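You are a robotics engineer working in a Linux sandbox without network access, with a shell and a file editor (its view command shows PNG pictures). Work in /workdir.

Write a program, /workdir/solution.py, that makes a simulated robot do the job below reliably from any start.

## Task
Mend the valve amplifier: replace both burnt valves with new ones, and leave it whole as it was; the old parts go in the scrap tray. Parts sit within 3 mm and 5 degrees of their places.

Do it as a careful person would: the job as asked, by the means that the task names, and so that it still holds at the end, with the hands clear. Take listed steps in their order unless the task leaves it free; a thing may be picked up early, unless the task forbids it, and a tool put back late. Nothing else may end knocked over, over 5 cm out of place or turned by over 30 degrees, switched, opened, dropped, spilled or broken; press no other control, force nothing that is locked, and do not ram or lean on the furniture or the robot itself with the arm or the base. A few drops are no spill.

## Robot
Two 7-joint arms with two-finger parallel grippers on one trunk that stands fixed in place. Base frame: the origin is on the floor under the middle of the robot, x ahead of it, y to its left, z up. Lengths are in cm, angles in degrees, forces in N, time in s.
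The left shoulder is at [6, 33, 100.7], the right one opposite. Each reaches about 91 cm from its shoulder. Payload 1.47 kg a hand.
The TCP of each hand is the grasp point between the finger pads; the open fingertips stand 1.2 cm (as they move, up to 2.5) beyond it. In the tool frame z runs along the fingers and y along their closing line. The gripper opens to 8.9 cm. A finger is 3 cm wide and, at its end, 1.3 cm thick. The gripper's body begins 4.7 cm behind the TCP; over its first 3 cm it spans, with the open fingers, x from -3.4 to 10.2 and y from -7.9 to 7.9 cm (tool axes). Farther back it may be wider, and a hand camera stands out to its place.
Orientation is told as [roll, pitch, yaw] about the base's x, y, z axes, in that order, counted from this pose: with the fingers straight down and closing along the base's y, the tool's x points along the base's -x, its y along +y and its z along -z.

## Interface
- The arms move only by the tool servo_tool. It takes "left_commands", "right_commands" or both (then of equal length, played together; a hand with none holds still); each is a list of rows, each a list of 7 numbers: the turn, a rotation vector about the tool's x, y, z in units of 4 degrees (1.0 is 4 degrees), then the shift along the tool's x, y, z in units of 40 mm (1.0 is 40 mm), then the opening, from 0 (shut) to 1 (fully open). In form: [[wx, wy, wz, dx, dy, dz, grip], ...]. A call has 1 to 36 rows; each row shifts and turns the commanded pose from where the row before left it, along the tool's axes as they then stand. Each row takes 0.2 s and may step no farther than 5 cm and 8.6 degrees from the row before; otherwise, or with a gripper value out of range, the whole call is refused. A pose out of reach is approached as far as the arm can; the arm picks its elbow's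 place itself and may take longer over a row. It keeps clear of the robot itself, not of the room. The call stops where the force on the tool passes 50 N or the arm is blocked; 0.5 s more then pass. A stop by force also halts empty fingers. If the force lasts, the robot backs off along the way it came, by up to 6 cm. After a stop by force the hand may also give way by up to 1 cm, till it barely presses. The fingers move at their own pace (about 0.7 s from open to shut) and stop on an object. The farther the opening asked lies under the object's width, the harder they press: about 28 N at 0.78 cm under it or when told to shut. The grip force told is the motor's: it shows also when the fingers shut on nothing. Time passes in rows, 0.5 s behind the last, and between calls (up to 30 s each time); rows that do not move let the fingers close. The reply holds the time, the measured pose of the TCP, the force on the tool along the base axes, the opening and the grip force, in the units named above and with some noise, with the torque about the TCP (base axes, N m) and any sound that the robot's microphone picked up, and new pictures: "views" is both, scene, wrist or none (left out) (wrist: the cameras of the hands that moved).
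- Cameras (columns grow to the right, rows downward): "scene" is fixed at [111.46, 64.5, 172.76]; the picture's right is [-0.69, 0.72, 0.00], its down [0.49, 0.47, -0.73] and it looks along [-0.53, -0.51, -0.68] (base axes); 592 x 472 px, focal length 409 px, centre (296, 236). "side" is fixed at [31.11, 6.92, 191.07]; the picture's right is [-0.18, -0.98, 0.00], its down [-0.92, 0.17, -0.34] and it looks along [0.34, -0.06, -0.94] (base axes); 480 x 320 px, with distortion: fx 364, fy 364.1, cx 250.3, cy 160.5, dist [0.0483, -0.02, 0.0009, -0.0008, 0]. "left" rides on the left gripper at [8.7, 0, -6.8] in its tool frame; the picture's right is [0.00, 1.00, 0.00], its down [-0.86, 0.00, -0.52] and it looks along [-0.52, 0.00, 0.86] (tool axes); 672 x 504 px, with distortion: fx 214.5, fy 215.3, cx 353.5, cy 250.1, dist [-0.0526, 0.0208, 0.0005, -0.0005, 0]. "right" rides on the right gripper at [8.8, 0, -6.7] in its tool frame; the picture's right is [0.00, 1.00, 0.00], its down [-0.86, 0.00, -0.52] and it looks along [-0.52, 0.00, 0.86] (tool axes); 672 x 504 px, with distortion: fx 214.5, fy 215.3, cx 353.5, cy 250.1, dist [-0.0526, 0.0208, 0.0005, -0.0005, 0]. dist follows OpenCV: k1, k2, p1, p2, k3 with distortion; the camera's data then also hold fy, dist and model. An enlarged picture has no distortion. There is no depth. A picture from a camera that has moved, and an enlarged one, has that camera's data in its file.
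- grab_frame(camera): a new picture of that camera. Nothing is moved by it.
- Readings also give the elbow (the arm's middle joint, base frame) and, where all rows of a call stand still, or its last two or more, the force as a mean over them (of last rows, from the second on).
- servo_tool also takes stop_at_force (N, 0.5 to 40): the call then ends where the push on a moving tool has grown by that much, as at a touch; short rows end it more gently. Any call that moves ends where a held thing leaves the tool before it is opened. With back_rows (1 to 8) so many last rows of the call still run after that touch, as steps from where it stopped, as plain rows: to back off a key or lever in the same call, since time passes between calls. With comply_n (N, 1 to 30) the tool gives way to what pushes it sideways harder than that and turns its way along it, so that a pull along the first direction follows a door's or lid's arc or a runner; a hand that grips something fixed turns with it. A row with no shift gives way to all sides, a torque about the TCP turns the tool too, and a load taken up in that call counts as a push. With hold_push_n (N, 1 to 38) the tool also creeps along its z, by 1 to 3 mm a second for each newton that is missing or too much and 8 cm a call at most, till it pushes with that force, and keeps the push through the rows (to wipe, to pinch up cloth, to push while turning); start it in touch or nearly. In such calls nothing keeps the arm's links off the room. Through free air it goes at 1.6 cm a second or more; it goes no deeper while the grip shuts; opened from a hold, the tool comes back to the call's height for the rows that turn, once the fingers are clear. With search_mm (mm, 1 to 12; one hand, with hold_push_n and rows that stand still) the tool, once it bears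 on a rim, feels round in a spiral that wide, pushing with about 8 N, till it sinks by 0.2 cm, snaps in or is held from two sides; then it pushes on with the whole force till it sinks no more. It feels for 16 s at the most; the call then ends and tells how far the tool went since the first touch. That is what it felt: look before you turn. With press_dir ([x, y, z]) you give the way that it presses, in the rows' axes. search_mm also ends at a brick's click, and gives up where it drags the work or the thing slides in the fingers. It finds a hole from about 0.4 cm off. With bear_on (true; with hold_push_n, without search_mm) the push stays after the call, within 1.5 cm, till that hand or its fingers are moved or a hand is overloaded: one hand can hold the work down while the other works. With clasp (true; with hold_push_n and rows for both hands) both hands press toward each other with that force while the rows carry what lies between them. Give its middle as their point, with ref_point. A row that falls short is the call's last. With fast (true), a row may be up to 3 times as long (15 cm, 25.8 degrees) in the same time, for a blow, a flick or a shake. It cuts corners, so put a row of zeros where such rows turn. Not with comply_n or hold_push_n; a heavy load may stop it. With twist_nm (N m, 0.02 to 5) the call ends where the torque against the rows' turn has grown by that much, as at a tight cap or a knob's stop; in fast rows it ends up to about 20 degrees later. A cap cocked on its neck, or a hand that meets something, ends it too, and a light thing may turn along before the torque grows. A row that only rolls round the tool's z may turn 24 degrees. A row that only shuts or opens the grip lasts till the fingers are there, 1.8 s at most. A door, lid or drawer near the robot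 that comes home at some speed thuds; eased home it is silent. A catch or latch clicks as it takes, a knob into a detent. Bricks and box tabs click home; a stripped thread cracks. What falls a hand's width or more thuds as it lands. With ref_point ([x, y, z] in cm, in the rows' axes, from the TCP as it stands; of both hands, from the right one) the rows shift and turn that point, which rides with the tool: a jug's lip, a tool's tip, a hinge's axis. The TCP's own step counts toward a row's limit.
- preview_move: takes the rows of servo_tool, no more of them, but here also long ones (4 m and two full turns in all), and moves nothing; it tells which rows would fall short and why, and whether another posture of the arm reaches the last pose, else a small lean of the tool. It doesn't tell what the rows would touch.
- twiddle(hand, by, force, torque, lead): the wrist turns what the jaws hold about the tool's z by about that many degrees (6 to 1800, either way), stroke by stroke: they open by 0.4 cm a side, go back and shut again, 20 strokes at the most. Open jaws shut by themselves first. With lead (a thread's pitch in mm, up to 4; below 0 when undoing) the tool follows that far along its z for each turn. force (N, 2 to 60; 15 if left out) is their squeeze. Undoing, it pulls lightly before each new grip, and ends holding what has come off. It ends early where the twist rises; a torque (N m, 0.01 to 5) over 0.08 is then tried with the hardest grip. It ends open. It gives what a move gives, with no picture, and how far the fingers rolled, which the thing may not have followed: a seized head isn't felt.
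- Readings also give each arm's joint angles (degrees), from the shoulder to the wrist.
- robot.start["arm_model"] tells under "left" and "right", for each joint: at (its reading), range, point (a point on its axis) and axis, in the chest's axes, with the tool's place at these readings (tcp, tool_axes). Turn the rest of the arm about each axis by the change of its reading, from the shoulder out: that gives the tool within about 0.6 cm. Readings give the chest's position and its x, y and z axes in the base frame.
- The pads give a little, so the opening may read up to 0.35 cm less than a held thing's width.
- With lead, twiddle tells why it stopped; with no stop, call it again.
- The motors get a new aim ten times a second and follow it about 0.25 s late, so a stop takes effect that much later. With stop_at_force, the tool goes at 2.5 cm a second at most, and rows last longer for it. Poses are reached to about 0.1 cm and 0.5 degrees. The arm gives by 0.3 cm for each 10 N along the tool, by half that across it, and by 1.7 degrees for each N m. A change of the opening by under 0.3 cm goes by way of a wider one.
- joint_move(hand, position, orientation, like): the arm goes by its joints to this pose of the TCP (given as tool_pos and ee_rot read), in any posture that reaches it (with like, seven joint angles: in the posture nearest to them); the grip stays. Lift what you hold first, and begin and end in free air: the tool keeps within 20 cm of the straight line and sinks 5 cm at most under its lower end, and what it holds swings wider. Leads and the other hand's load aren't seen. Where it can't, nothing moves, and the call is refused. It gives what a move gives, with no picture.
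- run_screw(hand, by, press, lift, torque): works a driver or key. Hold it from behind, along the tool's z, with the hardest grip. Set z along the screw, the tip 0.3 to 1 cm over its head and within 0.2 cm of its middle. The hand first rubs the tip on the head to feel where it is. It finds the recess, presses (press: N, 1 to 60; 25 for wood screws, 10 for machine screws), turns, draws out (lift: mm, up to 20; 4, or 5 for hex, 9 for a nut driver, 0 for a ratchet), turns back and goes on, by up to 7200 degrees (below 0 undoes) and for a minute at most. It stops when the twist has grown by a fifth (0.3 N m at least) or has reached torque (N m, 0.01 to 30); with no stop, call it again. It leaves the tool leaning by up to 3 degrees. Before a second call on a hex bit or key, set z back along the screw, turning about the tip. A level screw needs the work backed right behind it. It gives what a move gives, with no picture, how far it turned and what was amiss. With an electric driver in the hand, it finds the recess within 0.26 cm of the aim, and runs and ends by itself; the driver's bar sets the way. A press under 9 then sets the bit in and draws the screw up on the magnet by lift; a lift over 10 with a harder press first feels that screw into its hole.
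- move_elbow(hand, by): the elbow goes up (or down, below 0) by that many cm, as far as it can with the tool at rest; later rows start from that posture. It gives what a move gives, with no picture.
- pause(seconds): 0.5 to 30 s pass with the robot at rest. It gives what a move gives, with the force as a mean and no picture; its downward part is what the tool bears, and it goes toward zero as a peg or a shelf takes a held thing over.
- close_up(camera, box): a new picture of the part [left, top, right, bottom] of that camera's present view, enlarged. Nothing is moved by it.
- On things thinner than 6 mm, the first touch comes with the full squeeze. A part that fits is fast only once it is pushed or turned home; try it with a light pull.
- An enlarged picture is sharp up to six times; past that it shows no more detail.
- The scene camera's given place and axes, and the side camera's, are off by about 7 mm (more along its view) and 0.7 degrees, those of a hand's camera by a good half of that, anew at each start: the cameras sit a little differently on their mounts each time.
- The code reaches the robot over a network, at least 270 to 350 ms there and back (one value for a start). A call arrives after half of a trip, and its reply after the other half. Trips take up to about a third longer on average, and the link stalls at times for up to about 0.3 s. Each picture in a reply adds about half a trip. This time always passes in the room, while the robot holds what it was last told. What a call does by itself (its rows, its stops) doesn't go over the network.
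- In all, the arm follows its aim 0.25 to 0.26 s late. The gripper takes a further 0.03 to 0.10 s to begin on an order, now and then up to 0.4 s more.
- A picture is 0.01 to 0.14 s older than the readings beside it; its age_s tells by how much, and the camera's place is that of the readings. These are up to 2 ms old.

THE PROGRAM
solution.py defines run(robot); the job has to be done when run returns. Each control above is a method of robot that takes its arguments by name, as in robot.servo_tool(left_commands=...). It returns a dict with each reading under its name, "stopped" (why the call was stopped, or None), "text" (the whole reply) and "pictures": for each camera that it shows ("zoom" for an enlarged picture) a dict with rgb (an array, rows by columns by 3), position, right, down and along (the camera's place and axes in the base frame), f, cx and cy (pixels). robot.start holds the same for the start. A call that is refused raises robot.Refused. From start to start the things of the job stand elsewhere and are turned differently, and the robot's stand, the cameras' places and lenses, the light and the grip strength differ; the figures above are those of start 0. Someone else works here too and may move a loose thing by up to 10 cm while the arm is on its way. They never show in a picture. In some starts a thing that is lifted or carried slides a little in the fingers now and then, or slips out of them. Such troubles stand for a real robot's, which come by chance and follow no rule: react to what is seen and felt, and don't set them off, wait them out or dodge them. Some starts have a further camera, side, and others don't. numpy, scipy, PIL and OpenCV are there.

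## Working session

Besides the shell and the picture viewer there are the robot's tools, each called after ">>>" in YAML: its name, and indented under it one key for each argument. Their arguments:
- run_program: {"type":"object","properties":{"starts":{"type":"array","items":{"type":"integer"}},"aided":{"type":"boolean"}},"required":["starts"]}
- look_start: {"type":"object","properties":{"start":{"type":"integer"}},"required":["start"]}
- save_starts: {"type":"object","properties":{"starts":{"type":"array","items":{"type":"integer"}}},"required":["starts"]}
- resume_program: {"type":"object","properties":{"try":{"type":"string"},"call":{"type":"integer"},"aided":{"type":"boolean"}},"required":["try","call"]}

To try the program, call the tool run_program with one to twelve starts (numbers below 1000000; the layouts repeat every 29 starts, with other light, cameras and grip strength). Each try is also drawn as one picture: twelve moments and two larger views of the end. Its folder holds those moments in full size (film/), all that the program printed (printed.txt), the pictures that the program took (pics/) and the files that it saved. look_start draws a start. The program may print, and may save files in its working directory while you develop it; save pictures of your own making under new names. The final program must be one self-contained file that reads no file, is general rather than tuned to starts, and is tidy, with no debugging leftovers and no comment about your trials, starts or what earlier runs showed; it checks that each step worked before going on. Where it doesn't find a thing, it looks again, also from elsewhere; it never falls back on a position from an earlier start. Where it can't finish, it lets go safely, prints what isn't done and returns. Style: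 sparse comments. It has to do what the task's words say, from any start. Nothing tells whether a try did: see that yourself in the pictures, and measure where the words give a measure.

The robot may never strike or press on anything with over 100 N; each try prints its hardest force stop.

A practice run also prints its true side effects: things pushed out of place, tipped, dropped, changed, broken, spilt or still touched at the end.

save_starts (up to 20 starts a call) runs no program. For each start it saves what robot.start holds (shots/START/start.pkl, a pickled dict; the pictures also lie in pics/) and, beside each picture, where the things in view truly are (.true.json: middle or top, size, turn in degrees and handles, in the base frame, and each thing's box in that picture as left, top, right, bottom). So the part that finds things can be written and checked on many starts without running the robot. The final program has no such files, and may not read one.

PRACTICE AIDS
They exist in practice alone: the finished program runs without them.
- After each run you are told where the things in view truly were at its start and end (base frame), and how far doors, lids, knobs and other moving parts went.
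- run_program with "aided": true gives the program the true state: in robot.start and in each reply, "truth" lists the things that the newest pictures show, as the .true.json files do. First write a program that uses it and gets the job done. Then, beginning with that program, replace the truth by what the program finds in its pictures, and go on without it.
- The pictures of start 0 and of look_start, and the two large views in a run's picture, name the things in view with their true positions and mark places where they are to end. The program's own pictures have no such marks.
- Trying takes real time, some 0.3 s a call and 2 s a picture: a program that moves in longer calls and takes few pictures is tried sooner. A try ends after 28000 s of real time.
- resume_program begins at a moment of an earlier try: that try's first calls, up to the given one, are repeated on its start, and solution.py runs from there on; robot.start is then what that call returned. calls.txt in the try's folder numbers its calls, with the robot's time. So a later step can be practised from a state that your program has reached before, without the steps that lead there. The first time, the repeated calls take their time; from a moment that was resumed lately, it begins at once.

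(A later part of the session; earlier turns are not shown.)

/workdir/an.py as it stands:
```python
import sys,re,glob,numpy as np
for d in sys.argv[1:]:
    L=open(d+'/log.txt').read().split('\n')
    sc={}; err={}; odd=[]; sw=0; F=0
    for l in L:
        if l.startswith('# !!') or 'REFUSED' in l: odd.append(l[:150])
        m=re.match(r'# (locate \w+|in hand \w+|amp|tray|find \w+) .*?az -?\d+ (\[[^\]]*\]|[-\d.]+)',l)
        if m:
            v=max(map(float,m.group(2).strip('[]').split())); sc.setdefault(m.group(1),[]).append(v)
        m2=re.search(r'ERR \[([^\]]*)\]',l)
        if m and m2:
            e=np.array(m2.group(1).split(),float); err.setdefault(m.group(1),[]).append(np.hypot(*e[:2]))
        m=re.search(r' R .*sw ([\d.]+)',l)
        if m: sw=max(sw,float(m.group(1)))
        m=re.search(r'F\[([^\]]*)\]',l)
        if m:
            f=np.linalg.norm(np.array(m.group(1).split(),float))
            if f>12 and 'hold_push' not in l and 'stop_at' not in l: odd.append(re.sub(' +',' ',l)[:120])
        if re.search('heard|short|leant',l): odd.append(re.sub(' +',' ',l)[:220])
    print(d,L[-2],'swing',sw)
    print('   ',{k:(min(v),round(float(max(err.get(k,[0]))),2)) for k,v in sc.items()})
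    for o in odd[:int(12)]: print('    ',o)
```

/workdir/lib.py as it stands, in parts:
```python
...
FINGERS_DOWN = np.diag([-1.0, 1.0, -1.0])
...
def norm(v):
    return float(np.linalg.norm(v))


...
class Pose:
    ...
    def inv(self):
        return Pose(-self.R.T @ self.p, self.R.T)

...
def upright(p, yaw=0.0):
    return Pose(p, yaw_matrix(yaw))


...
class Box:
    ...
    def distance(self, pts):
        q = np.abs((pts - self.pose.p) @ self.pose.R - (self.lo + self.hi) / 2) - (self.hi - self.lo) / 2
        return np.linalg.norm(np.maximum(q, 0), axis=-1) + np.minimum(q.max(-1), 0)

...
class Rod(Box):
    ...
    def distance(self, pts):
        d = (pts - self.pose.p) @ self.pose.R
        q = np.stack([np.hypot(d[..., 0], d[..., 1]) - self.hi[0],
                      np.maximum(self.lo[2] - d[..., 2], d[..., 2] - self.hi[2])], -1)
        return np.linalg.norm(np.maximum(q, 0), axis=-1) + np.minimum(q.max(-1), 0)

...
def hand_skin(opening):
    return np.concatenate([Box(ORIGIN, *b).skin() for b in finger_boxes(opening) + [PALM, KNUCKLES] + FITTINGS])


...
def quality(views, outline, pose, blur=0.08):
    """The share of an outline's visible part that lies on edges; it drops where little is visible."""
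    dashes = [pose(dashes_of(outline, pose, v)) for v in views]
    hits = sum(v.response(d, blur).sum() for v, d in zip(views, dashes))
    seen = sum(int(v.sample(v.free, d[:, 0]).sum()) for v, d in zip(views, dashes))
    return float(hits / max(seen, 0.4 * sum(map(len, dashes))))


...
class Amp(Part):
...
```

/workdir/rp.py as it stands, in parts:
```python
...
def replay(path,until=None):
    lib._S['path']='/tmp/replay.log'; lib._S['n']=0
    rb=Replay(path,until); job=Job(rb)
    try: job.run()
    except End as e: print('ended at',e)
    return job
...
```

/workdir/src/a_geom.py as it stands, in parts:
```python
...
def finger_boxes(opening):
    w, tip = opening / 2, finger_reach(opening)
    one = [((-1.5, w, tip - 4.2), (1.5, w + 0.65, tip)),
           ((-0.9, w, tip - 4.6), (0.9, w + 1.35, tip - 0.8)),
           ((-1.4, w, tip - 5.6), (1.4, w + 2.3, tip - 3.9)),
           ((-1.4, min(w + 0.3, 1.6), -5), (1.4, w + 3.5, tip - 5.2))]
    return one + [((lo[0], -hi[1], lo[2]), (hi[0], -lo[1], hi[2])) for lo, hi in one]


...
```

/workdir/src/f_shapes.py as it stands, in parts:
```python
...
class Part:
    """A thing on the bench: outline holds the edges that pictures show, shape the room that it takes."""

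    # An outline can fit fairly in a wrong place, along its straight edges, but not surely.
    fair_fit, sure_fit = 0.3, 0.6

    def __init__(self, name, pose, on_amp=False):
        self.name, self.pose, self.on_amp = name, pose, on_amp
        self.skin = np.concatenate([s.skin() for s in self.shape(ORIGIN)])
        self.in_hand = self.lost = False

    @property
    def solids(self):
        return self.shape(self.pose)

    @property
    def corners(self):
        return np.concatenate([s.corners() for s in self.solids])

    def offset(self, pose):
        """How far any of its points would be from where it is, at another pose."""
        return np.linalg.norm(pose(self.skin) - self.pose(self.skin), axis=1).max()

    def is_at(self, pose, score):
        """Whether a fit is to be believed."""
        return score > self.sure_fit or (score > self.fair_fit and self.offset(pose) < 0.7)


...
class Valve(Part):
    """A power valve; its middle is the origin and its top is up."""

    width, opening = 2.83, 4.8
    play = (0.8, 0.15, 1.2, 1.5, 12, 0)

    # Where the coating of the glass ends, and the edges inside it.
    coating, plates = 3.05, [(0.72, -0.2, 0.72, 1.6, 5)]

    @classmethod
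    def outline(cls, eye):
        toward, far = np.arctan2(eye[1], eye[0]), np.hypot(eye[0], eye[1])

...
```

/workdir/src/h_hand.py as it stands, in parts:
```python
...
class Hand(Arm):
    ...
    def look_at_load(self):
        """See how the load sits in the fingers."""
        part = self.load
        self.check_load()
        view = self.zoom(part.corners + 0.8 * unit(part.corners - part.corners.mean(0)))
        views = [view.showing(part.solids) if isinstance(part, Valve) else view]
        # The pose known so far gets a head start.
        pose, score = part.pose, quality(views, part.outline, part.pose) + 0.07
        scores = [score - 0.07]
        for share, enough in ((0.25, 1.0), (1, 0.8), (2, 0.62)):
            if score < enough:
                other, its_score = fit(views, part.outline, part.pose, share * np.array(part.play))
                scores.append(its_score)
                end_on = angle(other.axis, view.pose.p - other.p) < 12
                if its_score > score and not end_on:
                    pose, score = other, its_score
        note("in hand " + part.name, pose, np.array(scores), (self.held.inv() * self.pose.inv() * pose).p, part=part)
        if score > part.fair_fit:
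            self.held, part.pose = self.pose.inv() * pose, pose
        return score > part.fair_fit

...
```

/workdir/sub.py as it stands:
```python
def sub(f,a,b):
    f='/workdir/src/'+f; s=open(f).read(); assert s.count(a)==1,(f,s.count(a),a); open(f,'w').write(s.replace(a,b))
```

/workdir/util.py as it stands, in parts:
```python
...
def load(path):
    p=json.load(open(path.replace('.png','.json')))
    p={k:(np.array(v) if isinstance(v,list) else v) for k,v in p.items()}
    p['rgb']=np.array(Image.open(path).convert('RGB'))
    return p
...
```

```bash
cd /workdir && cat > /tmp/g.py <<'EOF'
import sys; sys.path.insert(0,'/workdir')
from lib import *
import pickle
R=pickle.load(open('runs/022_start201/replay.pkl','rb'))['replies']
for i in (120,121,127):
    r=R[i][2]
    P=Pose(r['left_tool_pos'],Rotation.from_euler('xyz',r['left_ee_rot'],degrees=True).as_matrix()@FINGERS_DOWN)
    amp=Amp('a',upright((64.8,-2,75))); pts=P(hand_skin(4.8))
    d=np.min([s.distance(pts) for s in amp.solids],0); k=d.argmin()
    print(i+1,P.p,'gap',d.min().round(2),pts[k],P.inv()(pts[k]),r['left_contact_force'],r['left_ft_torque'])
print(R[121][2]['text'][:900])
for r in R[100:]:
    for t in r[2].get('truth',[]):
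        if t['name']=='valve holder': print(t); raise SystemExit
EOF
python3 /tmp/g.py; grep -h 'in hand new' runs/02[2]_*/log.txt runs/019_*/log.txt runs/018_*/log.txt | sed 's/  */ /g' | python3 -c "
import sys,re,numpy as np
rows=[]
for l in sys.stdin:
    m=re.findall(r'\[([^\]]*)\]',l)
    if len(m)<4: continue
    s=np.array(m[1].split(),float); mv=np.array(m[2].split(),float); e=np.array(m[3].split(),float)
    rows.append((round(s[1:].max()-s[0],2) if len(s)>1 else 0,s[0],round(np.linalg.norm(mv),2),round(np.hypot(*e[:2]),2)))
rows.sort(reverse=True); print(len(rows)); print([tuple(map(float,r)) for r in rows[:25]])"
```

```text
121 [53.93 14.29 82.28] gap 0.9 [56.7  11.84 81.28] [0.5  3.05 2.26] [0.2, -0.3, -0.7] [0.0, 0.0, -0.01]
122 [53.92 14.22 80.67] gap 0.42 [57.29 11.92 80.48] [1.5  3.05 2.27] [-1.5, 0.5, 1.8] [-0.02, -0.05, -0.02]
128 [53.87 14.29 77.95] gap 0.45 [57.2  11.94 77.72] [1.5  3.05 2.26] [0.6, -0.1, -0.6] [0.01, -0.04, 0.02]
time_s: 229.1
left_tool_pos: [53.92, 14.22, 80.67]
left_ee_rot: [0.1, 52.4, -165.9]
left_contact_force: [-1.5, 0.5, 1.8]
left_ft_torque: [-0.02, -0.05, -0.02]
left_grip_width: 4.78
left_grasp_force: 0.1
left_joint angles: [21.6, 17.1, 8.9, 135.0, -111.4, 38.3, 145.0]
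left_elbow: [18.25, 27.35, 127.15]
right_tool_pos: [34.99, -32.99, 118.72]
right_ee_rot: [0.0, 0.2, -179.9]
right_contact_force: [0.6, -0.7, 0.0]
right_ft_torque: [-0.03, -0.02, 0.02]
right_grip_width: 4.84
right_grasp_force: 0.0
right_joint angles: [-18.1, -31.7, 10.8, 108.5, 5.9, 102.5, -7.6]
right_elbow: [-4.07, -28.74, 128.31]
left joints allow a turn about the tool's z of: [320.0, -30.0]
chest position: [-0.01, -0.01, 100.69]
chest axes: [[1.0, 0.0, 0.0001], [0.0, 1.0, 0.0], [-0.0001, 0.0, 1.0]]
stopped in row 6 (left hand): the force on the tool changed by as much as was asked; the commanded pose now lies on the row's 
{'name': 'valve holder', 'centre': [66.1, 22.5, 76.3], 'size': [13.0, 6.0, 2.6], 'yaw': -89.0, 'tilt': 0, 'foot_top_z': [75.0, 77.6]}
88
[(0.2, 0.54, 0.09, 0.04), (0.17, 0.56, 0.67, 0.07), (0.1, 0.58, 0.09, 0.04), (0.07, 0.65, 0.54, 0.44), (0.07, 0.64, 0.0, 0.05), (0.07, 0.63, 0.0, 0.07), (0.06, 0.64, 0.0, 0.04), (0.05, 0.7, 0.0, 0.12), (0.05, 0.69, 0.0, 0.02), (0.05, 0.67, 0.0, 0.03), (0.05, 0.64, 0.0, 0.08), (0.05, 0.56, 0.0, 0.01), (0.04, 0.74, 0.0, 0.13), (0.04, 0.73, 0.0, 0.07), (0.04, 0.7, 0.0, 0.1), (0.04, 0.68, 0.0, 0.08), (0.04, 0.68, 0.0, 0.01), (0.04, 0.67, 0.0, 0.04), (0.04, 0.59, 0.0, 0.07), (0.03, 0.75, 0.0, 0.19), (0.03, 0.75, 0.0, 0.09), (0.03, 0.74, 0.0, 0.08), (0.03, 0.7, 0.0, 0.07), (0.03, 0.69, 0.0, 0.15), (0.03, 0.69, 0.0, 0.04)]
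```

```bash
cd /workdir && n=$(grep -n '!! putting' runs/022_start58/log.txt | head -1 | cut -d: -f1); sed -n "$((n-16)),$((n+24))p" runs/022_start58/log.txt | grep -v ' pic ' | sed 's/  */ /g' | cut -c1-230
```

```text
 215 t404 L servo3 [57.04 56.25 90.56] az -90 tl 15 w 4.58 F[-1 0 1] J3 1 J7 -125 sw 34.3 
# locate cage [57.08 56.13 74.98] yaw 0.1 tilt 0.0 az 90 0.75 ERR [-0.02 0.03 -0. ] true yaw -90.0 tilt 0
 217 t406 L servo1 [57.11 56.18 90.56] az -90 tl 15 w 4.58 F[0 1 0] J3 1 J7 -125 sw 34.2 
 218 t408 L servo7 [57.13 56.11 87.34] az -90 tl 15 w 4.58 F[0 0 0] J3 1 J7 -125 sw 34.1 {'stop_at_force': 5} 
# locate cage [57.06 56.11 74.98] yaw 0.1 tilt 0.0 az 90 0.76 ERR [-0.04 0.01 -0. ] true yaw -90.0 tilt 0
 220 t410 L servo1 [57.12 56.13 87.35] az -90 tl 15 w 4.58 F[ 0 0 -1] J3 1 J7 -125 sw 34.1 
 221 t411 L servo1 [56.96 56.09 87.23] az -90 tl 15 w 4.58 F[0 0 0] J3 1 J7 -126 sw 34.1 
 222 t413 L servo1 [57. 56.09 87.27] az -90 tl 15 w 1.37 F[1 0 0] J3 1 J7 -126 sw 34.1 
 223 t414 L servo2 [57.06 56.1 89.28] az -90 tl 15 w 1.37 F[ 0 0 -3] J3 1 J7 -125 sw 34.0 
# in hand cage [57.06 56.12 76.99] yaw 0.1 tilt 0.0 az 85 [0.82 0.84] [ 0. -0. 0.] ERR [-0.04 0.02 0.01] true yaw -90.0 tilt 0
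 225 t417 L servo1 [57.02 56.07 89.8 ] az -90 tl 15 w 1.37 F[ 0 -1 -3] J3 1 J7 -125 sw 34.0 
# TRUTH valve cage [57.4, 51.9, 80.7] yaw -93.0 tilt 0
 226 t419 L servo32 [56.96 43.96 92.57] az 270 tl 14 w 0.01 F[ 0 -2 2] J3 6 J7 -114 sw 21.7 stopped in row 8 (left hand): the held thing left the tool; the commanded pose is now the measured one 
# !! putting the cage back: the cage slipped out of the fingers 
 227 t421 L servo1 [56.96 44.29 92.45] az 270 tl 14 w 4.40 F[0 0 0] J3 5 J7 -114 sw 21.9 
# == putting the cage back 
 228 t422 L servo1 [56.96 44.29 92.45] az 270 tl 14 w 8.91 F[0 0 0] J3 5 J7 -114 sw 21.9 
 229 t424 L servo4 [57.8 40.3 92.11] az -77 tl 5 w 8.91 F[ 0 -1 0] J3 5 J7 -89 sw 14.2 
 230 t425 L servo1 [57.79 40.29 92. ] az -77 tl 5 w 8.91 F[0 0 0] J3 5 J7 -89 sw 14.1 
 231 t426 L pause [57.79 40.29 92.01] az -77 tl 5 w 8.91 F[ 0 0 -1] J3 5 J7 -89 sw 14.1 
 233 t428 L servo2 [57.83 40.4 95.15] az -77 tl 5 w 8.91 F[0 0 0] J3 5 J7 -89 sw 14.2 
 234 t431 L joint [55.11 43.61 95.71] az 12 tl 25 w 8.91 F[ 0 -1 0] J3 2 J7 0 sw 14.2 
 235 t432 L servo2 [55.31 43.48 92.7 ] az 12 tl 25 w 8.91 F[-1 -1 0] J3 2 J7 1 sw 14.1 
 236 t433 L pause [55.3 43.49 92.71] az 12 tl 25 w 8.91 F[-1 0 -1] J3 2 J7 1 sw 14.1 
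 238 t435 L servo2 [55.27 43.46 95.83] az 12 tl 25 w 8.91 F[-1 0 0] J3 2 J7 0 sw 14.0 
 239 t438 L joint [56.22 48.22 95.3 ] az 102 tl 5 w 8.91 F[ 0 0 -1] J3 -0 J7 90 sw 19.0 
 240 t439 L servo2 [56.21 48.22 92.26] az 102 tl 5 w 8.91 F[0 0 1] J3 -0 J7 90 sw 19.0 
 241 t440 L pause [56.21 48.21 92.26] az 102 tl 5 w 8.91 F[1 0 1] J3 -0 J7 90 sw 19.0 
# find cage [57.36 51.9 74.99] yaw -3.3 tilt 0.3 az 26 0.63
 243 t453 L servo1 [56.21 48.21 92.25] az 102 tl 5 w 4.60 F[0 0 0] J3 -0 J7 90 sw 19.0 
 244 t454 L servo2 [56.28 48.12 96.41] az 102 tl 5 w 4.60 F[ 0 0 -1] J3 -0 J7 90 sw 18.8 
 245 t459 L joint [57.42 51.92 96.62] az 267 tl 15 w 4.60 F[1 0 1] J3 2 J7 -122 sw 29.9 
 246 t461 L servo3 [57.54 51.88 90.47] az 267 tl 15 w 4.60 F[1 1 0] J3 2 J7 -124 sw 29.9 
# locate cage [57.37 51.88 74.99] yaw -3.3 tilt 0.3 az 26 0.76 ERR [-0.01 -0.01 0.01] true yaw -93.0 tilt 0
```

```bash
cd /workdir && grep -l 'left the tool' runs/*/log.txt runs/*/printed.txt runs/*/calls.txt 2>/dev/null; for f in $(grep -l 'left the tool' runs/*/log.txt); do echo == $f; grep -v ' pic ' $f | grep -B4 -A1 'left the tool' | sed 's/  */ /g' | cut -c1-170; done | head -50; for d in runs/0*; do [ -f $d/log.txt ] && grep -H '# TRUTH' $d/log.txt | grep -v -e burnt | head -3 | cut -c1-130; done | head -30
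```

```text
runs/022_start58/log.txt
runs/005_start0/printed.txt
runs/009_start0/printed.txt
== runs/022_start58/log.txt
 223 t414 L servo2 [57.06 56.1 89.28] az -90 tl 15 w 1.37 F[ 0 0 -3] J3 1 J7 -125 sw 34.0 
# in hand cage [57.06 56.12 76.99] yaw 0.1 tilt 0.0 az 85 [0.82 0.84] [ 0. -0. 0.] ERR [-0.04 0.02 0.01] true yaw -90.0 tilt 0
 225 t417 L servo1 [57.02 56.07 89.8 ] az -90 tl 15 w 1.37 F[ 0 -1 -3] J3 1 J7 -125 sw 34.0 
# TRUTH valve cage [57.4, 51.9, 80.7] yaw -93.0 tilt 0
 226 t419 L servo32 [56.96 43.96 92.57] az 270 tl 14 w 0.01 F[ 0 -2 2] J3 6 J7 -114 sw 21.7 stopped in row 8 (left hand): the held thing left the tool; the commanded pose
# !! putting the cage back: the cage slipped out of the fingers 
runs/019_start109/log.txt:# TRUTH valve cage [61.7, -7.2, 95.1] yaw -90.0 tilt 2
runs/019_start109/log.txt:# TRUTH valve cage [61.5, -7.3, 87.6] yaw -90.0 tilt 1
runs/022_start58/log.txt:# TRUTH valve cage [57.3, 56.1, 83.1] yaw -90.0 tilt 1
runs/022_start58/log.txt:# TRUTH valve cage [57.3, 56.1, 82.6] yaw -90.0 tilt 1
runs/022_start58/log.txt:# TRUTH valve cage [57.3, 56.1, 81.8] yaw -90.0 tilt 1
```

```bash
cd /workdir && for s in 005 009; do grep -B5 -A2 -m2 'left the tool' runs/${s}_start0/printed.txt | sed 's/  */ /g' | cut -c1-170; echo; done; grep -v ' pic ' runs/022_start58/log.txt | grep -A22 '== taking the cage' | tail -16 | sed 's/  */ /g' | cut -c1-170; echo; grep -v ' pic ' runs/022_start109/log.txt | grep 'in hand cage' | sed 's/  */ /g' | cut -c1-170
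```

```text
3 move[56.6 -2. 92.6] left t 5.9 p [56.65, -2.17, 92.67] [0.0, 0.1, -89.9] F [-0.2, 0.2, 0.1] T [0.01, -0.01, -0.02] w 4.05 0.0 J [34.2, 30.7, 0.7, 81.6, -0.4, 67.7, 125.
4 grip left t 7.3 p [56.65, -2.15, 92.58] [-0.1, 0.1, -90.3] F [-0.8, 0.2, 0.5] T [0.01, -0.02, 0.08] w 1.38 28.2 J [34.2, 30.8, 0.8, 81.7, -0.5, 67.6, 124.8] []
5 move[56.6 -2. 95. ] left t 9.2 p [56.56, -1.9, 94.9] [0.2, -0.2, -89.8] F [0.6, 0.3, -2.5] T [-0.01, 0.0, 0.0] w 1.38 27.6 J [34.1, 29.1, 0.7, 80.5, -0.3, 70.1, 124.9] 
6 move[ 56.6 -2. 104. ] left t 11.0 p [56.52, -2.06, 103.98] [-0.1, 0.1, -89.8] F [1.1, -0.9, 0.2] T [0.01, 0.03, 0.0] w 0.0 17.7 J [34.4, 30.0, 0.5, 64.2, -0.3, 85.9, 12
ik [-24.18 11.53 0. 90.71 0. 77.77 65.82] 8.446494744064461e-05
7 jm[ 55. 55. 104.] left t 12.0 p [56.43, -2.22, 104.02] [0.0, 0.1, -90.0] F [-1.5, -0.1, -0.6] T [-0.04, 0.0, 0.0] w 0.0 21.3 J [34.6, 30.2, 0.5, 63.9, -0.4, 86.1, 125.1
8 move[55 55 88] left t 17.4 p [54.96, 55.11, 88.02] [-0.1, 0.1, -89.8] F [0.0, -0.7, -0.5] T [0.01, 0.02, -0.04] w 0.0 21.3 J [-5.4, 19.1, -20.8, 108.6, 8.1, 53.8, 60.2]
9 move[55 55 85] left t 20.5 p [54.91, 54.97, 85.0] [-0.1, 0.1, -89.8] F [0.1, -0.6, 0.3] T [0.01, 0.02, 0.0] w 0.0 21.1 J [-5.7, 21.6, -20.1, 110.5, 9.5, 49.5, 59.5] []
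--
17 move[56.6 -9.5 86. ] right t 32.8 p [56.54, -9.49, 90.66] [-0.1, 0.2, -89.9] F [-0.6, 0.6, -0.3] T [0.0, 0.03, 0.04] w 4.8 4.3 J [26.6, 19.8, -2.0, 101.5, 1.0, 58.7, -
18 grip right t 34.0 p [56.52, -9.48, 90.79] [0.0, 0.5, -90.3] F [1.1, 1.7, 0.2] T [0.06, -0.01, 0.07] w 4.8 26.8 J [26.6, 19.5, -2.0, 101.7, 1.3, 58.6, -65.7] []
19 grab right
20 zoom right [281, 204, 424, 311] 4.66 times; it has an f, cx and cy of its own
21 pull right t 36.5 p [56.53, -9.41, 91.02] [0.0, 0.5, -90.3] F [-0.6, 2.5, -2.5] T [0.14, 0.02, 0.04] w 4.8 26.0 J [26.6, 19.5, -1.9, 101.4, 1.3, 59.0, -65.7] []
22 pull right t 38.1 p [56.59, -9.63, 91.33] [-0.1, 0.1, -90.2] F [-0.9, 1.2, -2.9] T [-0.08, 0.08, 0.18] w 3.21 28.3 J [26.5, 19.4, -2.0, 100.9, 1.0, 59.8, -65.7] STOP s
23 pull right t 39.5 p [56.66, -9.62, 91.62] [-0.1, 0.1, -90.1] F [-0.5, 2.1, -3.1] T [-0.11, 0.07, 0.15] w 3.21 28.0 J [26.5, 19.3, -2.0, 100.6, 1.0, 60.2, -65.8] []
24 pull right t 41.0 p [56.64, -9.64, 91.8] [-0.1, 0.2, -90.1] F [-1.4, 3.2, -2.6] T [-0.11, 0.12, 0.22] w 3.21 28.3 J [26.4, 19.2, -2.0, 100.4, 1.0, 60.5, -65.9] []

ik [ -29.79 18.19 0. 87.83 13.13 81.79 -122.55] 0.0047265511046714614
tilt 15 z 87.37 F [0.3, -0.6, 0.6] 1.38 | rel [-0.1 0.09 0.03] 0 1.38
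tilt 15 z 87.56 F [-1.7, 0.1, -0.2] 1.41 | lost [54.98 55.07 98.71] ['chest position: [-0.02, -0.03, 100.7]', 'chest axes: [[1.0, 0.0, 0.0002], [0.0, 1.0, 0.0002], [-0.00
tilt 15 z 87.32 F [0.3, -0.2, 1.3] 1.4 | lost [56.36 55.37 99.21] ['chest position: [-0.02, -0.03, 100.7]', 'chest axes: [[1.0, 0.0, 0.0002], [0.0, 1.0, 0.0002], [-0.0002
tilt 0 z 86.95 F [0.4, -0.8, 0.3] 1.4 | rel [-0.11 0.02 0.06] 0 1.4
tilt 0 z 86.97 F [0.6, 0.0, 1.0] 1.41 | rel [-0.01 -0.09 0.06] 0 1.41

# locate cage [56.56 -2.03 80.48] yaw -0.1 tilt 0.0 az -0 0.74 ERR [-0.04 -0.03 -0. ] true yaw -90.0 tilt 0
 47 t106 L servo1 [56.48 -2.03 92.78] az -90 tl 15 w 4.56 F[ 0 0 -1] J3 2 J7 -67 sw 3.6 
 48 t107 L servo1 [56.65 -2.02 92.77] az 270 tl 15 w 4.56 F[0 0 0] J3 2 J7 -67 sw 3.5 
 49 t108 L servo1 [56.63 -2.03 92.78] az 270 tl 15 w 1.39 F[0 1 0] J3 2 J7 -67 sw 3.5 
 50 t110 L servo3 [56.59 -2.01 94.92] az 270 tl 15 w 1.39 F[ 0 0 -2] J3 2 J7 -66 sw 3.6 
# in hand cage [56.57 -1.99 82.62] yaw -0.1 tilt 0.1 az -46 [0.79 0.79] [ 0. -0. 0.] ERR [-0.02 0. -0.06] true yaw -90.0 tilt 0
 52 t112 L servo1 [56.6 -2.02 94.93] az 270 tl 15 w 1.39 F[ 0 0 -2] J3 2 J7 -66 sw 3.6 
 53 t114 L servo6 [ 56.57 -1.99 102.99] az 270 tl 15 w 1.39 F[-1 0 -3] J3 2 J7 -64 sw 3.7 
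# in hand cage [56.54 -1.92 90.29] yaw -0.2 tilt 0.6 az -93 [0.46 0.73 0.73] [-0.01 0.05 -0.4 ] ERR [ 0.04 0.01 -0.09] true yaw -90.0 tilt 0
 55 t119 L servo1 [ 56.59 -2.04 103.64] az 270 tl 15 w 1.39 F[ 0 -1 -2] J3 2 J7 -63 sw 3.7 
# TRUTH valve cage [57.3, 56.1, 83.1] yaw -90.0 tilt 1
 56 t126 L servo35 [57.39 56.12 90.27] az 270 tl 15 w 1.39 F[ 0 -1 -2] J3 -20 J7 -130 sw 34.1 
# TRUTH valve cage [57.3, 56.1, 82.6] yaw -90.0 tilt 1
 57 t128 L servo1 [57.37 56.17 89.81] az 270 tl 15 w 1.39 F[ 0 0 -2] J3 -20 J7 -130 sw 34.1 
# in hand cage [57.27 56.19 77.11] yaw 0.1 tilt 0.5 az -59 [0.68 0.74 0.74] [ 0. -0. -0.] ERR [0. 0.05 0.23] true yaw -90.0 tilt 1
# TRUTH valve cage [57.3, 56.1, 81.8] yaw -90.0 tilt 1

# in hand cage [61.58 -6.97 82.69] yaw 0.1 tilt 0.0 az -92 [0.76 0.8 ] [ 0. -0. 0.] ERR [-0.02 0.03 0.01] true yaw -90.0 tilt 0
# in hand cage [61.62 -6.96 90.93] yaw -0.0 tilt 0.1 az -180 [0.73 0.78] [ 0. -0. 0.] ERR [0.01 0.04 0.05] true yaw -90.0 tilt 0
# in hand cage [61.05 49.98 76.94] yaw 0.1 tilt 0.1 az -180 [0.79 0.81] [0. 0. 0.] ERR [ 0.04 0.08 -0.04] true yaw -90.0 tilt 0
# in hand cage [61.15 50.04 77.02] yaw 0.2 tilt 1.2 az -85 [0.74 0.84] [0. 0.14 0. ] ERR [0.06 0.02 0.04] true yaw -90.0 tilt 0
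# in hand cage [61.81 -6.87 90.83] yaw -0.0 tilt 0.3 az -143 [0.7 0.72 0.68] [ 0. -0. 0.] ERR [0.08 0.01 0.05] true yaw -90.0 tilt 1
# in hand cage [61.76 -7.02 82.67] yaw -0.1 tilt 0.3 az -131 [0.73 0.74] [-0. -0. 0.] ERR [-0.06 -0.04 -0.01] true yaw -90.0 tilt 1
```

```bash
cd /workdir && python3 - <<'EOF'
from sub import sub
sub('a_geom.py','''    one = [((-1.5, w, tip - 4.2), (1.5, w + 0.65, tip)),
           ((-0.9, w, tip - 4.6), (0.9, w + 1.35, tip - 0.8)),
''','''    one = [((-1.5, w, tip - 4.2), (1.5, w + 1.0, tip)),
           ((-0.9, w, tip - 4.6), (0.9, w + 1.35, tip - 0.3)),
''')
sub('f_shapes.py','''    width, opening = 2.83, 4.8
    play =''','''    width = 2.83
    play =''')
sub('f_shapes.py','''    @property
    def slack(self):
        return (1.5''','''    @property
    def opening(self):
        return 4.8 if self.stands else 4.0

    @property
    def slack(self):
        return (1.5''')
sub('h_hand.py','''        # The pose known so far gets a head start.
        pose, score = part.pose, quality(views, part.outline, part.pose) + 0.07
''','''        # The pose known so far gets a head start, the more so against one that is far from it.
        pose, score = part.pose, quality(views, part.outline, part.pose) + 0.07
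''')
sub('h_hand.py','''                scores.append(its_score)
''','''                scores.append(its_score)
                its_score -= 0.1 * min(norm(other.p - part.pose.p), 0.7)
''')
EOF
./mk.sh; (python3 dry.py '[0,24,27]' > /tmp/d1.txt 2>&1 & python3 dry.py '[1,5,22]' > /tmp/d2.txt 2>&1; wait); cut -c1-260 /tmp/d1.txt /tmp/d2.txt; cat cap.py | head -40
```

```text
0 OK  [59.8 -2. ] calls 133 pics 49 11s   
24 OK  [54.8 -2. ] calls 133 pics 49 11s   
27 OK  [64.8 -2. ] calls 134 pics 49 14s {'reach l': -1.0}  
1 OK  [ 59.8 -12. ] calls 132 pics 49 9s   
5 OK  [54.8 -2. ] calls 135 pics 49 9s   
22 OK  [64.8 -7. ] calls 132 pics 49 12s   
"""Capture (view, state) at each look of a run, replayed through the run's own solution.py."""
import sys,importlib.util,pickle,copy,os,glob,numpy as np
from PIL import Image
def capture(path):
    spec=importlib.util.spec_from_file_location('old',path+'/solution.py'); M=importlib.util.module_from_spec(spec); spec.loader.exec_module(M)
    import rp
    M._S['path']='/tmp/cap%d.log'%os.getpid()
    rb=rp.Replay(path); job=M.Job(rb); out=[]; P=lambda p:(p.p.copy(),p.R.copy())
    def state():
        b=job.bench
        return dict(desk=b.desk,parts=[(type(p).__name__,p.name,P(p.pose),p.in_hand,p.on_amp) for p in [b.amp,b.tray,b.cage]+b.burnt+b.new if p],bare=np.packbits(b.bare),clutter=b.clutter.astype(np.float16))
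    def wrap(cls,name):
        f=getattr(cls,name)
        def g(self,*a,**k):
            hand=self if cls is M.Hand else a[0]; k0=rb.k; before=state(); b=job.bench
            part=a[0] if name=='locate' else hand.load
            idx=([b.amp,b.tray,b.cage]+b.burnt+b.new).index(part) if part else None
            r=f(self,*a,**k)
            calls=[i for i in range(k0,rb.k) if i in rb.file]
            if calls: out.append(dict(kind=name,call=calls[0],side=hand.side,camera=P(hand.camera),before=before,after=state(),part=idx,result=r is not False and r is not None,
                 readings={k:v for k,v in rb.replies[calls[0]][2].items() if k.startswith(('left_','right_'))} or dict(hand.readings),pic=list(rb.replies[calls[0]][2]['pictures'].values())[0],file=rb.file[calls[0]],truth=rb.replies[calls[0]][2].get('truth')))
            return r
        setattr(cls,name,g)
    for n in ('locate','look_at_load','look_at_amp','survey'): wrap(M.Hand,n)
    wrap(M.Hand,'look_at_tray')
    try: job.run()
    except rp.End as e: print('ended at',e)
    start={k:v for k,v in rb.start.items()}
    pickle.dump(dict(start=start,looks=out,run=path),open('cap/'+os.path.basename(path)+'.pkl','wb')); print(path,len(out))
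class Rb: pass
def looks(name,*kinds):
    """Yields (record, view, bench, hand) with the present code."""
    import lib
    d=pickle.load(open('cap/'+name+'.pkl','rb')); rb=Rb(); rb.start=d['start']
    for r in d['looks']:
        if kinds and r['kind'] not in kinds: continue
        b=lib.Bench(); st=r['before']; b.desk=st['desk']; b.bare=np.unpackbits(st['bare'])[:b.bare.size].reshape(b.bare.shape)>0; b.clutter=st['clutter'].astype(np.float32); allp=[]
        for cls,nm,pose,ih,oa in st['parts']:
            p=getattr(lib,cls)(nm,lib.Pose(*pose),oa); p.in_hand=ih; allp.append(p)
        if allp: b.amp,b.tray,b.cage=allp[:3]; b.burnt=allp[3:5]; b.new=allp[5:]
```

```bash
cd /workdir && python3 dry.py '[27]' 'verbose=True' | cut -c1-200
```

```text
27 OK  [64.8 -2. ] calls 134 pics 49 16s {'reach l': -1.0}  
grasp cage tilt 0 az 270 lean 15
grasp burnt tilt 0 az 60 lean 0
grasp burnt tilt 0 az 60 lean 0
grasp new tilt 92 az 10 lean 52
reach [ 60.53 -10.57  96.7 ] [ 51.  56.   0.  44. -40.  86. -79.]
grasp new tilt 0 az -0 lean 0
grasp cage tilt 0 az 270 lean 15
```

>>> run_program:
  starts: [300,301,302,303,304,305,306,307,308,309,310,317]
  aided: true

```text
start 300: the program ran to its end; ended at 537 s after 216 calls; force stops 0; side effects: none; picture: runs/023_start300/film.png
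truly, at the start (base frame, cm): valve cage middle [51.6, -2.0, 86.2], turned -90.0 degrees; small valve middle [51.6, 6.1, 83.0], turned -90.0 degrees; small valve middle [51.6, 1.4, 83.0], turned -90.0 degrees; power valve middle [42.7, 30.8, 79.5], turned 28.0 degrees; power valve middle [44.1, -3.1, 79.5], turned 9.0 degrees; burnt valve middle [51.6, -4.0, 83.9], turned -90.0 degrees; burnt valve middle [51.6, -9.5, 83.9], turned -90.0 degrees; scrap tray top [53.0, -26.5, 75.4], turned -90.0 degrees; valve holder middle [49.0, 23.0, 76.3], turned -90.0 degrees; valve amplifier gain knob middle [46.5, 0.1, 77.6], turned to 150.0 degrees (shut 0.0, open 300.0); valve amplifier treble knob middle [46.5, -8.2, 77.6], turned to 150.0 degrees (shut 0.0, open 300.0); valve amplifier bass knob middle [46.5, -4.1, 77.6], turned to 150.0 degrees (shut 0.0, open 300.0); valve amplifier middle [54.8, -2.0, 80.8], turned -90.0 degrees; scrap tray middle [53.0, -26.5, 76.5], turned -90.0 degrees; straight instrument plug middle [69.0, 28.3, 75.6], turned 0.0 degrees
truly, at the end (base frame, cm): valve cage middle [51.6, -2.0, 86.2], turned -90.0 degrees; small valve middle [51.6, 6.1, 83.0], turned -90.0 degrees; small valve middle [51.6, 1.4, 83.0], turned -90.0 degrees; power valve middle [51.6, -4.0, 83.9], turned -32.0 degrees; power valve middle [51.6, -9.5, 83.9], turned -21.0 degrees; burnt valve middle [56.2, -23.5, 79.9], turned -90.0 degrees; burnt valve middle [50.5, -29.1, 79.9], turned -90.0 degrees; scrap tray top [53.0, -26.5, 75.4], turned -90.0 degrees
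truly, parts that move: valve amplifier gain knob turns from 0 (shut) to 300 (open) degrees: 150 at the start, 150 to 150 on the way, 150 at the end; valve amplifier treble knob turns from 0 (shut) to 300 (open) degrees: 150 at the start, 150 to 150 on the way, 150 at the end; valve amplifier bass knob turns from 0 (shut) to 300 (open) degrees: 150 at the start, 150 to 150 on the way, 150 at the end; amplifier treble knob turns from 0 (shut) to 300 (open) degrees: 150 at the start, 150 to 150 on the way, 150 at the end; amplifier bass knob turns from 0 (shut) to 300 (open) degrees: 150 at the start, 150 to 150 on the way, 150 at the end; amplifier volume knob turns from 0 (shut) to 300 (open) degrees: 0 at the start, 0 to 0 on the way, 0 at the end; channel four fader slides from 0 (shut) to 56 (open) mm: -0 at the start, -0 to -0 on the way, -0 at the end; main fader slides from 0 (shut) to 56 (open) mm: 40 at the start, 40 to 40 on the way, 40 at the end
taking the cage off: the cage slipped out of the fingers
The amplifier is mended.

start 301: the simulator could not run this start; take another

start 302: the program ran to its end; ended at 524 s after 209 calls; force stops 0; side effects: none; picture: runs/023_start302/film.png
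truly, at the start (base frame, cm): valve cage middle [46.6, -7.0, 86.2], turned -90.0 degrees; small valve middle [46.6, 1.1, 83.0], turned -90.0 degrees; small valve middle [46.6, -3.6, 83.0], turned -90.0 degrees; power valve middle [37.9, 21.6, 79.5], turned -19.0 degrees; power valve middle [42.3, 30.4, 79.5], turned -102.0 degrees; burnt valve middle [46.6, -9.0, 83.9], turned -90.0 degrees; burnt valve middle [46.6, -14.5, 83.9], turned -90.0 degrees; scrap tray top [48.0, -31.5, 75.4], turned -90.0 degrees; valve holder middle [44.0, 18.0, 76.3], turned -90.0 degrees; valve amplifier treble knob middle [41.5, -13.2, 77.6], turned to 150.0 degrees (shut 0.0, open 300.0); scrap tray middle [48.0, -31.5, 76.5], turned -90.0 degrees; valve amplifier bass knob middle [41.5, -9.1, 77.6], turned to 150.0 degrees (shut 0.0, open 300.0); valve amplifier middle [49.8, -7.0, 80.8], turned -90.0 degrees; valve amplifier gain knob middle [41.5, -4.9, 77.6], turned to 150.0 degrees (shut 0.0, open 300.0); straight instrument plug middle [64.0, 23.3, 75.6], turned 0.0 degrees
truly, at the end (base frame, cm): valve cage middle [46.5, -7.1, 86.2], turned -90.0 degrees; small valve middle [46.6, 1.1, 83.0], turned -90.0 degrees; small valve middle [46.6, -3.6, 83.0], turned -90.0 degrees; power valve middle [46.6, -14.5, 83.9], turned -49.0 degrees; power valve middle [46.6, -9.0, 83.9], turned -163.0 degrees; burnt valve middle [51.2, -28.8, 79.9], turned -135.0 degrees; burnt valve middle [45.5, -34.4, 79.9], turned -150.0 degrees; scrap tray top [48.0, -31.5, 75.4], turned -90.0 degrees; scrap tray middle [48.0, -31.5, 76.5], turned -90.0 degrees
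truly, parts that move: valve amplifier treble knob turns from 0 (shut) to 300 (open) degrees: 150 at the start, 150 to 150 on the way, 150 at the end; valve amplifier bass knob turns from 0 (shut) to 300 (open) degrees: 150 at the start, 150 to 150 on the way, 150 at the end; valve amplifier gain knob turns from 0 (shut) to 300 (open) degrees: 150 at the start, 150 to 150 on the way, 150 at the end; channel four fader slides from 0 (shut) to 56 (open) mm: -0 at the start, -0 to -0 on the way, -0 at the end; main fader slides from 0 (shut) to 56 (open) mm: 40 at the start, 40 to 40 on the way, 40 at the end; channel three fader slides from 0 (shut) to 56 (open) mm: 28 at the start, 28 to 28 on the way, 28 at the end; channel two fader slides from 0 (shut) to 56 (open) mm: -0 at the start, -0 to -0 on the way, -0 at the end; channel one fader slides from 0 (shut) to 56 (open) mm: 4 at the start, 4 to 4 on the way, 4 at the end
The amplifier is mended.

start 303: the simulator could not run this start; take another

start 304: the simulator could not run this start; take another

start 305: the simulator could not run this start; take another

start 306: the simulator could not run this start; take another

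start 307: the simulator could not run this start; take another

start 308: the program ran to its end; ended at 519 s after 203 calls; force stops 0; side effects: none; picture: runs/023_start308/film.png
truly, at the start (base frame, cm): valve cage middle [46.6, -7.0, 86.2], turned -90.0 degrees; small valve middle [46.6, 1.1, 83.0], turned -90.0 degrees; small valve middle [46.6, -3.6, 83.0], turned -90.0 degrees; power valve middle [53.1, 18.9, 79.5], turned 56.0 degrees; power valve middle [48.3, 30.3, 79.5], turned -33.0 degrees; burnt valve middle [46.6, -9.0, 83.9], turned -90.0 degrees; burnt valve middle [46.6, -14.5, 83.9], turned -90.0 degrees; scrap tray top [48.0, -31.5, 75.4], turned -90.0 degrees; valve amplifier treble knob middle [41.5, -13.2, 77.6], turned to 150.0 degrees (shut 0.0, open 300.0); valve amplifier bass knob middle [41.5, -9.1, 77.6], turned to 150.0 degrees (shut 0.0, open 300.0); valve amplifier gain knob middle [41.5, -4.9, 77.6], turned to 150.0 degrees (shut 0.0, open 300.0); valve amplifier middle [49.8, -7.0, 80.8], turned -90.0 degrees; valve holder middle [44.0, 18.0, 76.3], turned -90.0 degrees; scrap tray middle [48.0, -31.5, 76.5], turned -90.0 degrees
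truly, at the end (base frame, cm): valve cage middle [46.6, -7.0, 86.2], turned -90.0 degrees; small valve middle [46.6, 1.1, 83.0], turned -90.0 degrees; small valve middle [46.6, -3.6, 83.0], turned -90.0 degrees; power valve middle [46.6, -14.5, 83.9], turned 27.0 degrees; power valve middle [46.6, -9.0, 83.9], turned -93.0 degrees; burnt valve middle [50.9, -28.6, 79.9], turned -105.0 degrees; burnt valve middle [45.4, -34.1, 79.9], turned -150.0 degrees; scrap tray top [48.0, -31.5, 75.4], turned -90.0 degrees; scrap tray middle [48.0, -31.5, 76.5], turned -90.0 degrees
truly, parts that move: valve amplifier treble knob turns from 0 (shut) to 300 (open) degrees: 150 at the start, 150 to 150 on the way, 150 at the end; valve amplifier bass knob turns from 0 (shut) to 300 (open) degrees: 150 at the start, 150 to 150 on the way, 150 at the end; valve amplifier gain knob turns from 0 (shut) to 300 (open) degrees: 150 at the start, 150 to 150 on the way, 150 at the end; amplifier treble knob turns from 0 (shut) to 300 (open) degrees: 150 at the start, 150 to 150 on the way, 150 at the end; channel four fader slides from 0 (shut) to 56 (open) mm: -0 at the start, -0 to -0 on the way, -0 at the end; channel three fader slides from 0 (shut) to 56 (open) mm: 28 at the start, 28 to 28 on the way, 28 at the end; channel two fader slides from 0 (shut) to 56 (open) mm: -0 at the start, -0 to -0 on the way, -0 at the end; channel one fader slides from 0 (shut) to 56 (open) mm: 4 at the start, 4 to 4 on the way, 4 at the end
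The amplifier is mended.

start 309: the simulator could not run this start; take another

start 310: the simulator could not run this start; take another

start 317: the simulator could not run this start; take another
```

```bash
cd /workdir; ls -d runs/023_*; for d in runs/023_start301 runs/023_start304; do ls $d 2>/dev/null | tr '\n' ' '; echo; tail -3 $d/log.txt 2>/dev/null | cut -c1-200; tail -3 $d/printed.txt 2>/dev/null| cut -c1-200; done; free -m; df -h /workdir /tmp | cat; nproc; cat /sys/fs/cgroup/memory.max /sys/fs/cgroup/memory.peak /sys/fs/cgroup/memory.events 2>/dev/null; du -sh runs; python3 an.py runs/023_start30[028] | grep -v -e pop -e snap | cut -c1-330
```

```text
runs/023_start300
runs/023_start301
runs/023_start302
runs/023_start303
runs/023_start304
runs/023_start305
runs/023_start306
runs/023_start307
runs/023_start308
runs/023_start309
runs/023_start310
runs/023_start317
log.txt pics printed.txt solution.py 
# candidate [90.5  25.4  76.54] yaw -90.0 tilt 92.0 az 99 0.09
# candidate [81.42 52.66 76.48] yaw 90.0 tilt 92.0 az -102 0.18
# candidate [72.73 29.83 76.41] yaw -90.0 tilt 92.0 az 79 0.09
log.txt pics printed.txt solution.py 
# find amp [54.77 -7.01 74.97] yaw -0.2 tilt 0.0 az -0 0.54
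# find tray [ 53.01 -31.55  74.97] yaw 0.2 tilt 0.0 az 0 0.62
# == finding the new valves  
               total        used        free      shared  buff/cache   available
Mem:            3987         374        3565          13         276        3612
Swap:              0           0           0
Filesystem      Size  Used Avail Use% Mounted on
/dev/vda        252G  3.0G   79G   4% /
/dev/vda        252G  3.0G   79G   4% /
2
1.1G	runs
runs/023_start300 cpu 122 s swing 11.3
    {'find amp': (0.54, 0.0), 'find tray': (0.54, 0.0), 'locate cage': (0.71, 0.11), 'in hand cage': (0.76, 0.07), 'find cage': (0.61, 0.0), 'locate burnt': (0.56, 0.13), 'tray': (0.7, 0.37), 'in hand burnt': (0.71, 0.12), 'locate new': (0.65, 0.06), 'in hand new': (0.73, 0.07), 'amp': (0.46, 0.05)}
     # !! taking the cage off: the cage slipped out of the fingers  
runs/023_start302 cpu 107 s swing 11.6
    {'find amp': (0.52, 0.0), 'find tray': (0.61, 0.0), 'locate cage': (0.64, 0.12), 'in hand cage': (0.74, 0.08), 'locate burnt': (0.65, 0.23), 'tray': (0.81, 0.56), 'in hand burnt': (0.77, 0.23), 'locate new': (0.72, 0.09), 'in hand new': (0.7, 0.08), 'amp': (0.36, 0.06)}
runs/023_start308 cpu 92 s swing 11.7
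    {'find amp': (0.61, 0.0), 'find tray': (0.58, 0.0), 'locate cage': (0.71, 0.1), 'in hand cage': (0.77, 0.09), 'locate burnt': (0.65, 0.06), 'tray': (0.71, 0.43), 'in hand burnt': (0.72, 0.09), 'locate new': (0.66, 0.09), 'in hand new': (0.71, 0.11), 'amp': (0.43, 0.05)}
```

```bash
cd /workdir && (dmesg 2>/dev/null | grep -i -e oom -e killed | tail -4 | cut -c1-200); for s in 301 303 304 305 306 307 309 310 317; do echo $s $(wc -l < runs/023_start$s/log.txt) $(tail -1 runs/023_start$s/log.txt | cut -c1-70); done; cat rp.py
```

```text
301 53 # candidate [72.73 29.83 76.41] yaw -90.0 tilt 92.0 az 79 0.09
303 45 # == finding the new valves
304 45 # == finding the new valves
305 43 # find amp [54.82 -2. 74.96] yaw -0.2 tilt 0.0 az -0 0.54
306 45 # == finding the new valves
307 42 # desk 74.98 6 [ 8.41 -0.24 -6.18]
309 45 # == finding the new valves
310 48 # candidate [66.73 31.4 79.49] yaw 0.0 tilt 0.0 az 0 0.62
317 45 # == finding the new valves
"""Offline replay of a recorded run through the present code."""
import lib, pickle, glob, os, util, sys, time
from lib import *
from PIL import Image
class End(BaseException): pass
class Replay:
    class Refused(Exception): pass
    def __init__(s,path,until=None):
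        d=pickle.load(open(path+'/replay.pkl','rb')); s.start=d['start']; s.replies=d['replies']; s.k=0; s.until=until or len(s.replies)
        files=[f for f in sorted(glob.glob(path+'/pics/*.png'),key=lambda f:int(os.path.basename(f).split('_')[0])) if not os.path.basename(f).startswith('000_')]
        s.file={}
        for i,(n,k,r) in enumerate(s.replies):
            if r.get('pictures'): s.file[i]=files.pop(0)
    def reply(s,i):
        n,k,r=s.replies[i]; r=dict(r)
        if i in s.file: r['pictures']={c:dict(p,rgb=np.array(Image.open(s.file[i]).convert('RGB'))) for c,p in r['pictures'].items()}
        return r
    def __getattr__(s,name):
        def f(**k):
            if s.k>=s.until or s.replies[s.k][0]!=name: raise End(f'call {s.k+1}: {name}')
            s.k+=1; return s.reply(s.k-1)
        return f
def replay(path,until=None):
    lib._S['path']='/tmp/replay.log'; lib._S['n']=0
    rb=Replay(path,until); job=Job(rb)
    try: job.run()
    except End as e: print('ended at',e)
    return job
def drawmap(b,extra=()):
    im=np.dstack([b.clutter*20,b.bare*120,b.clutter*0]).astype(np.uint8)
    for part in b.parts():
        i=np.round((part.pose(part.skin)[:,:2]-(b.XS[0],b.YS[0]))/.5).astype(int); im[i[:,0],i[:,1],2]=255
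    for p in extra:
        i=np.round((p[:2]-(b.XS[0],b.YS[0]))/.5).astype(int); im[i[0],i[1]]=255
    return im[::-1,::-1].repeat(3,0).repeat(3,1)
```

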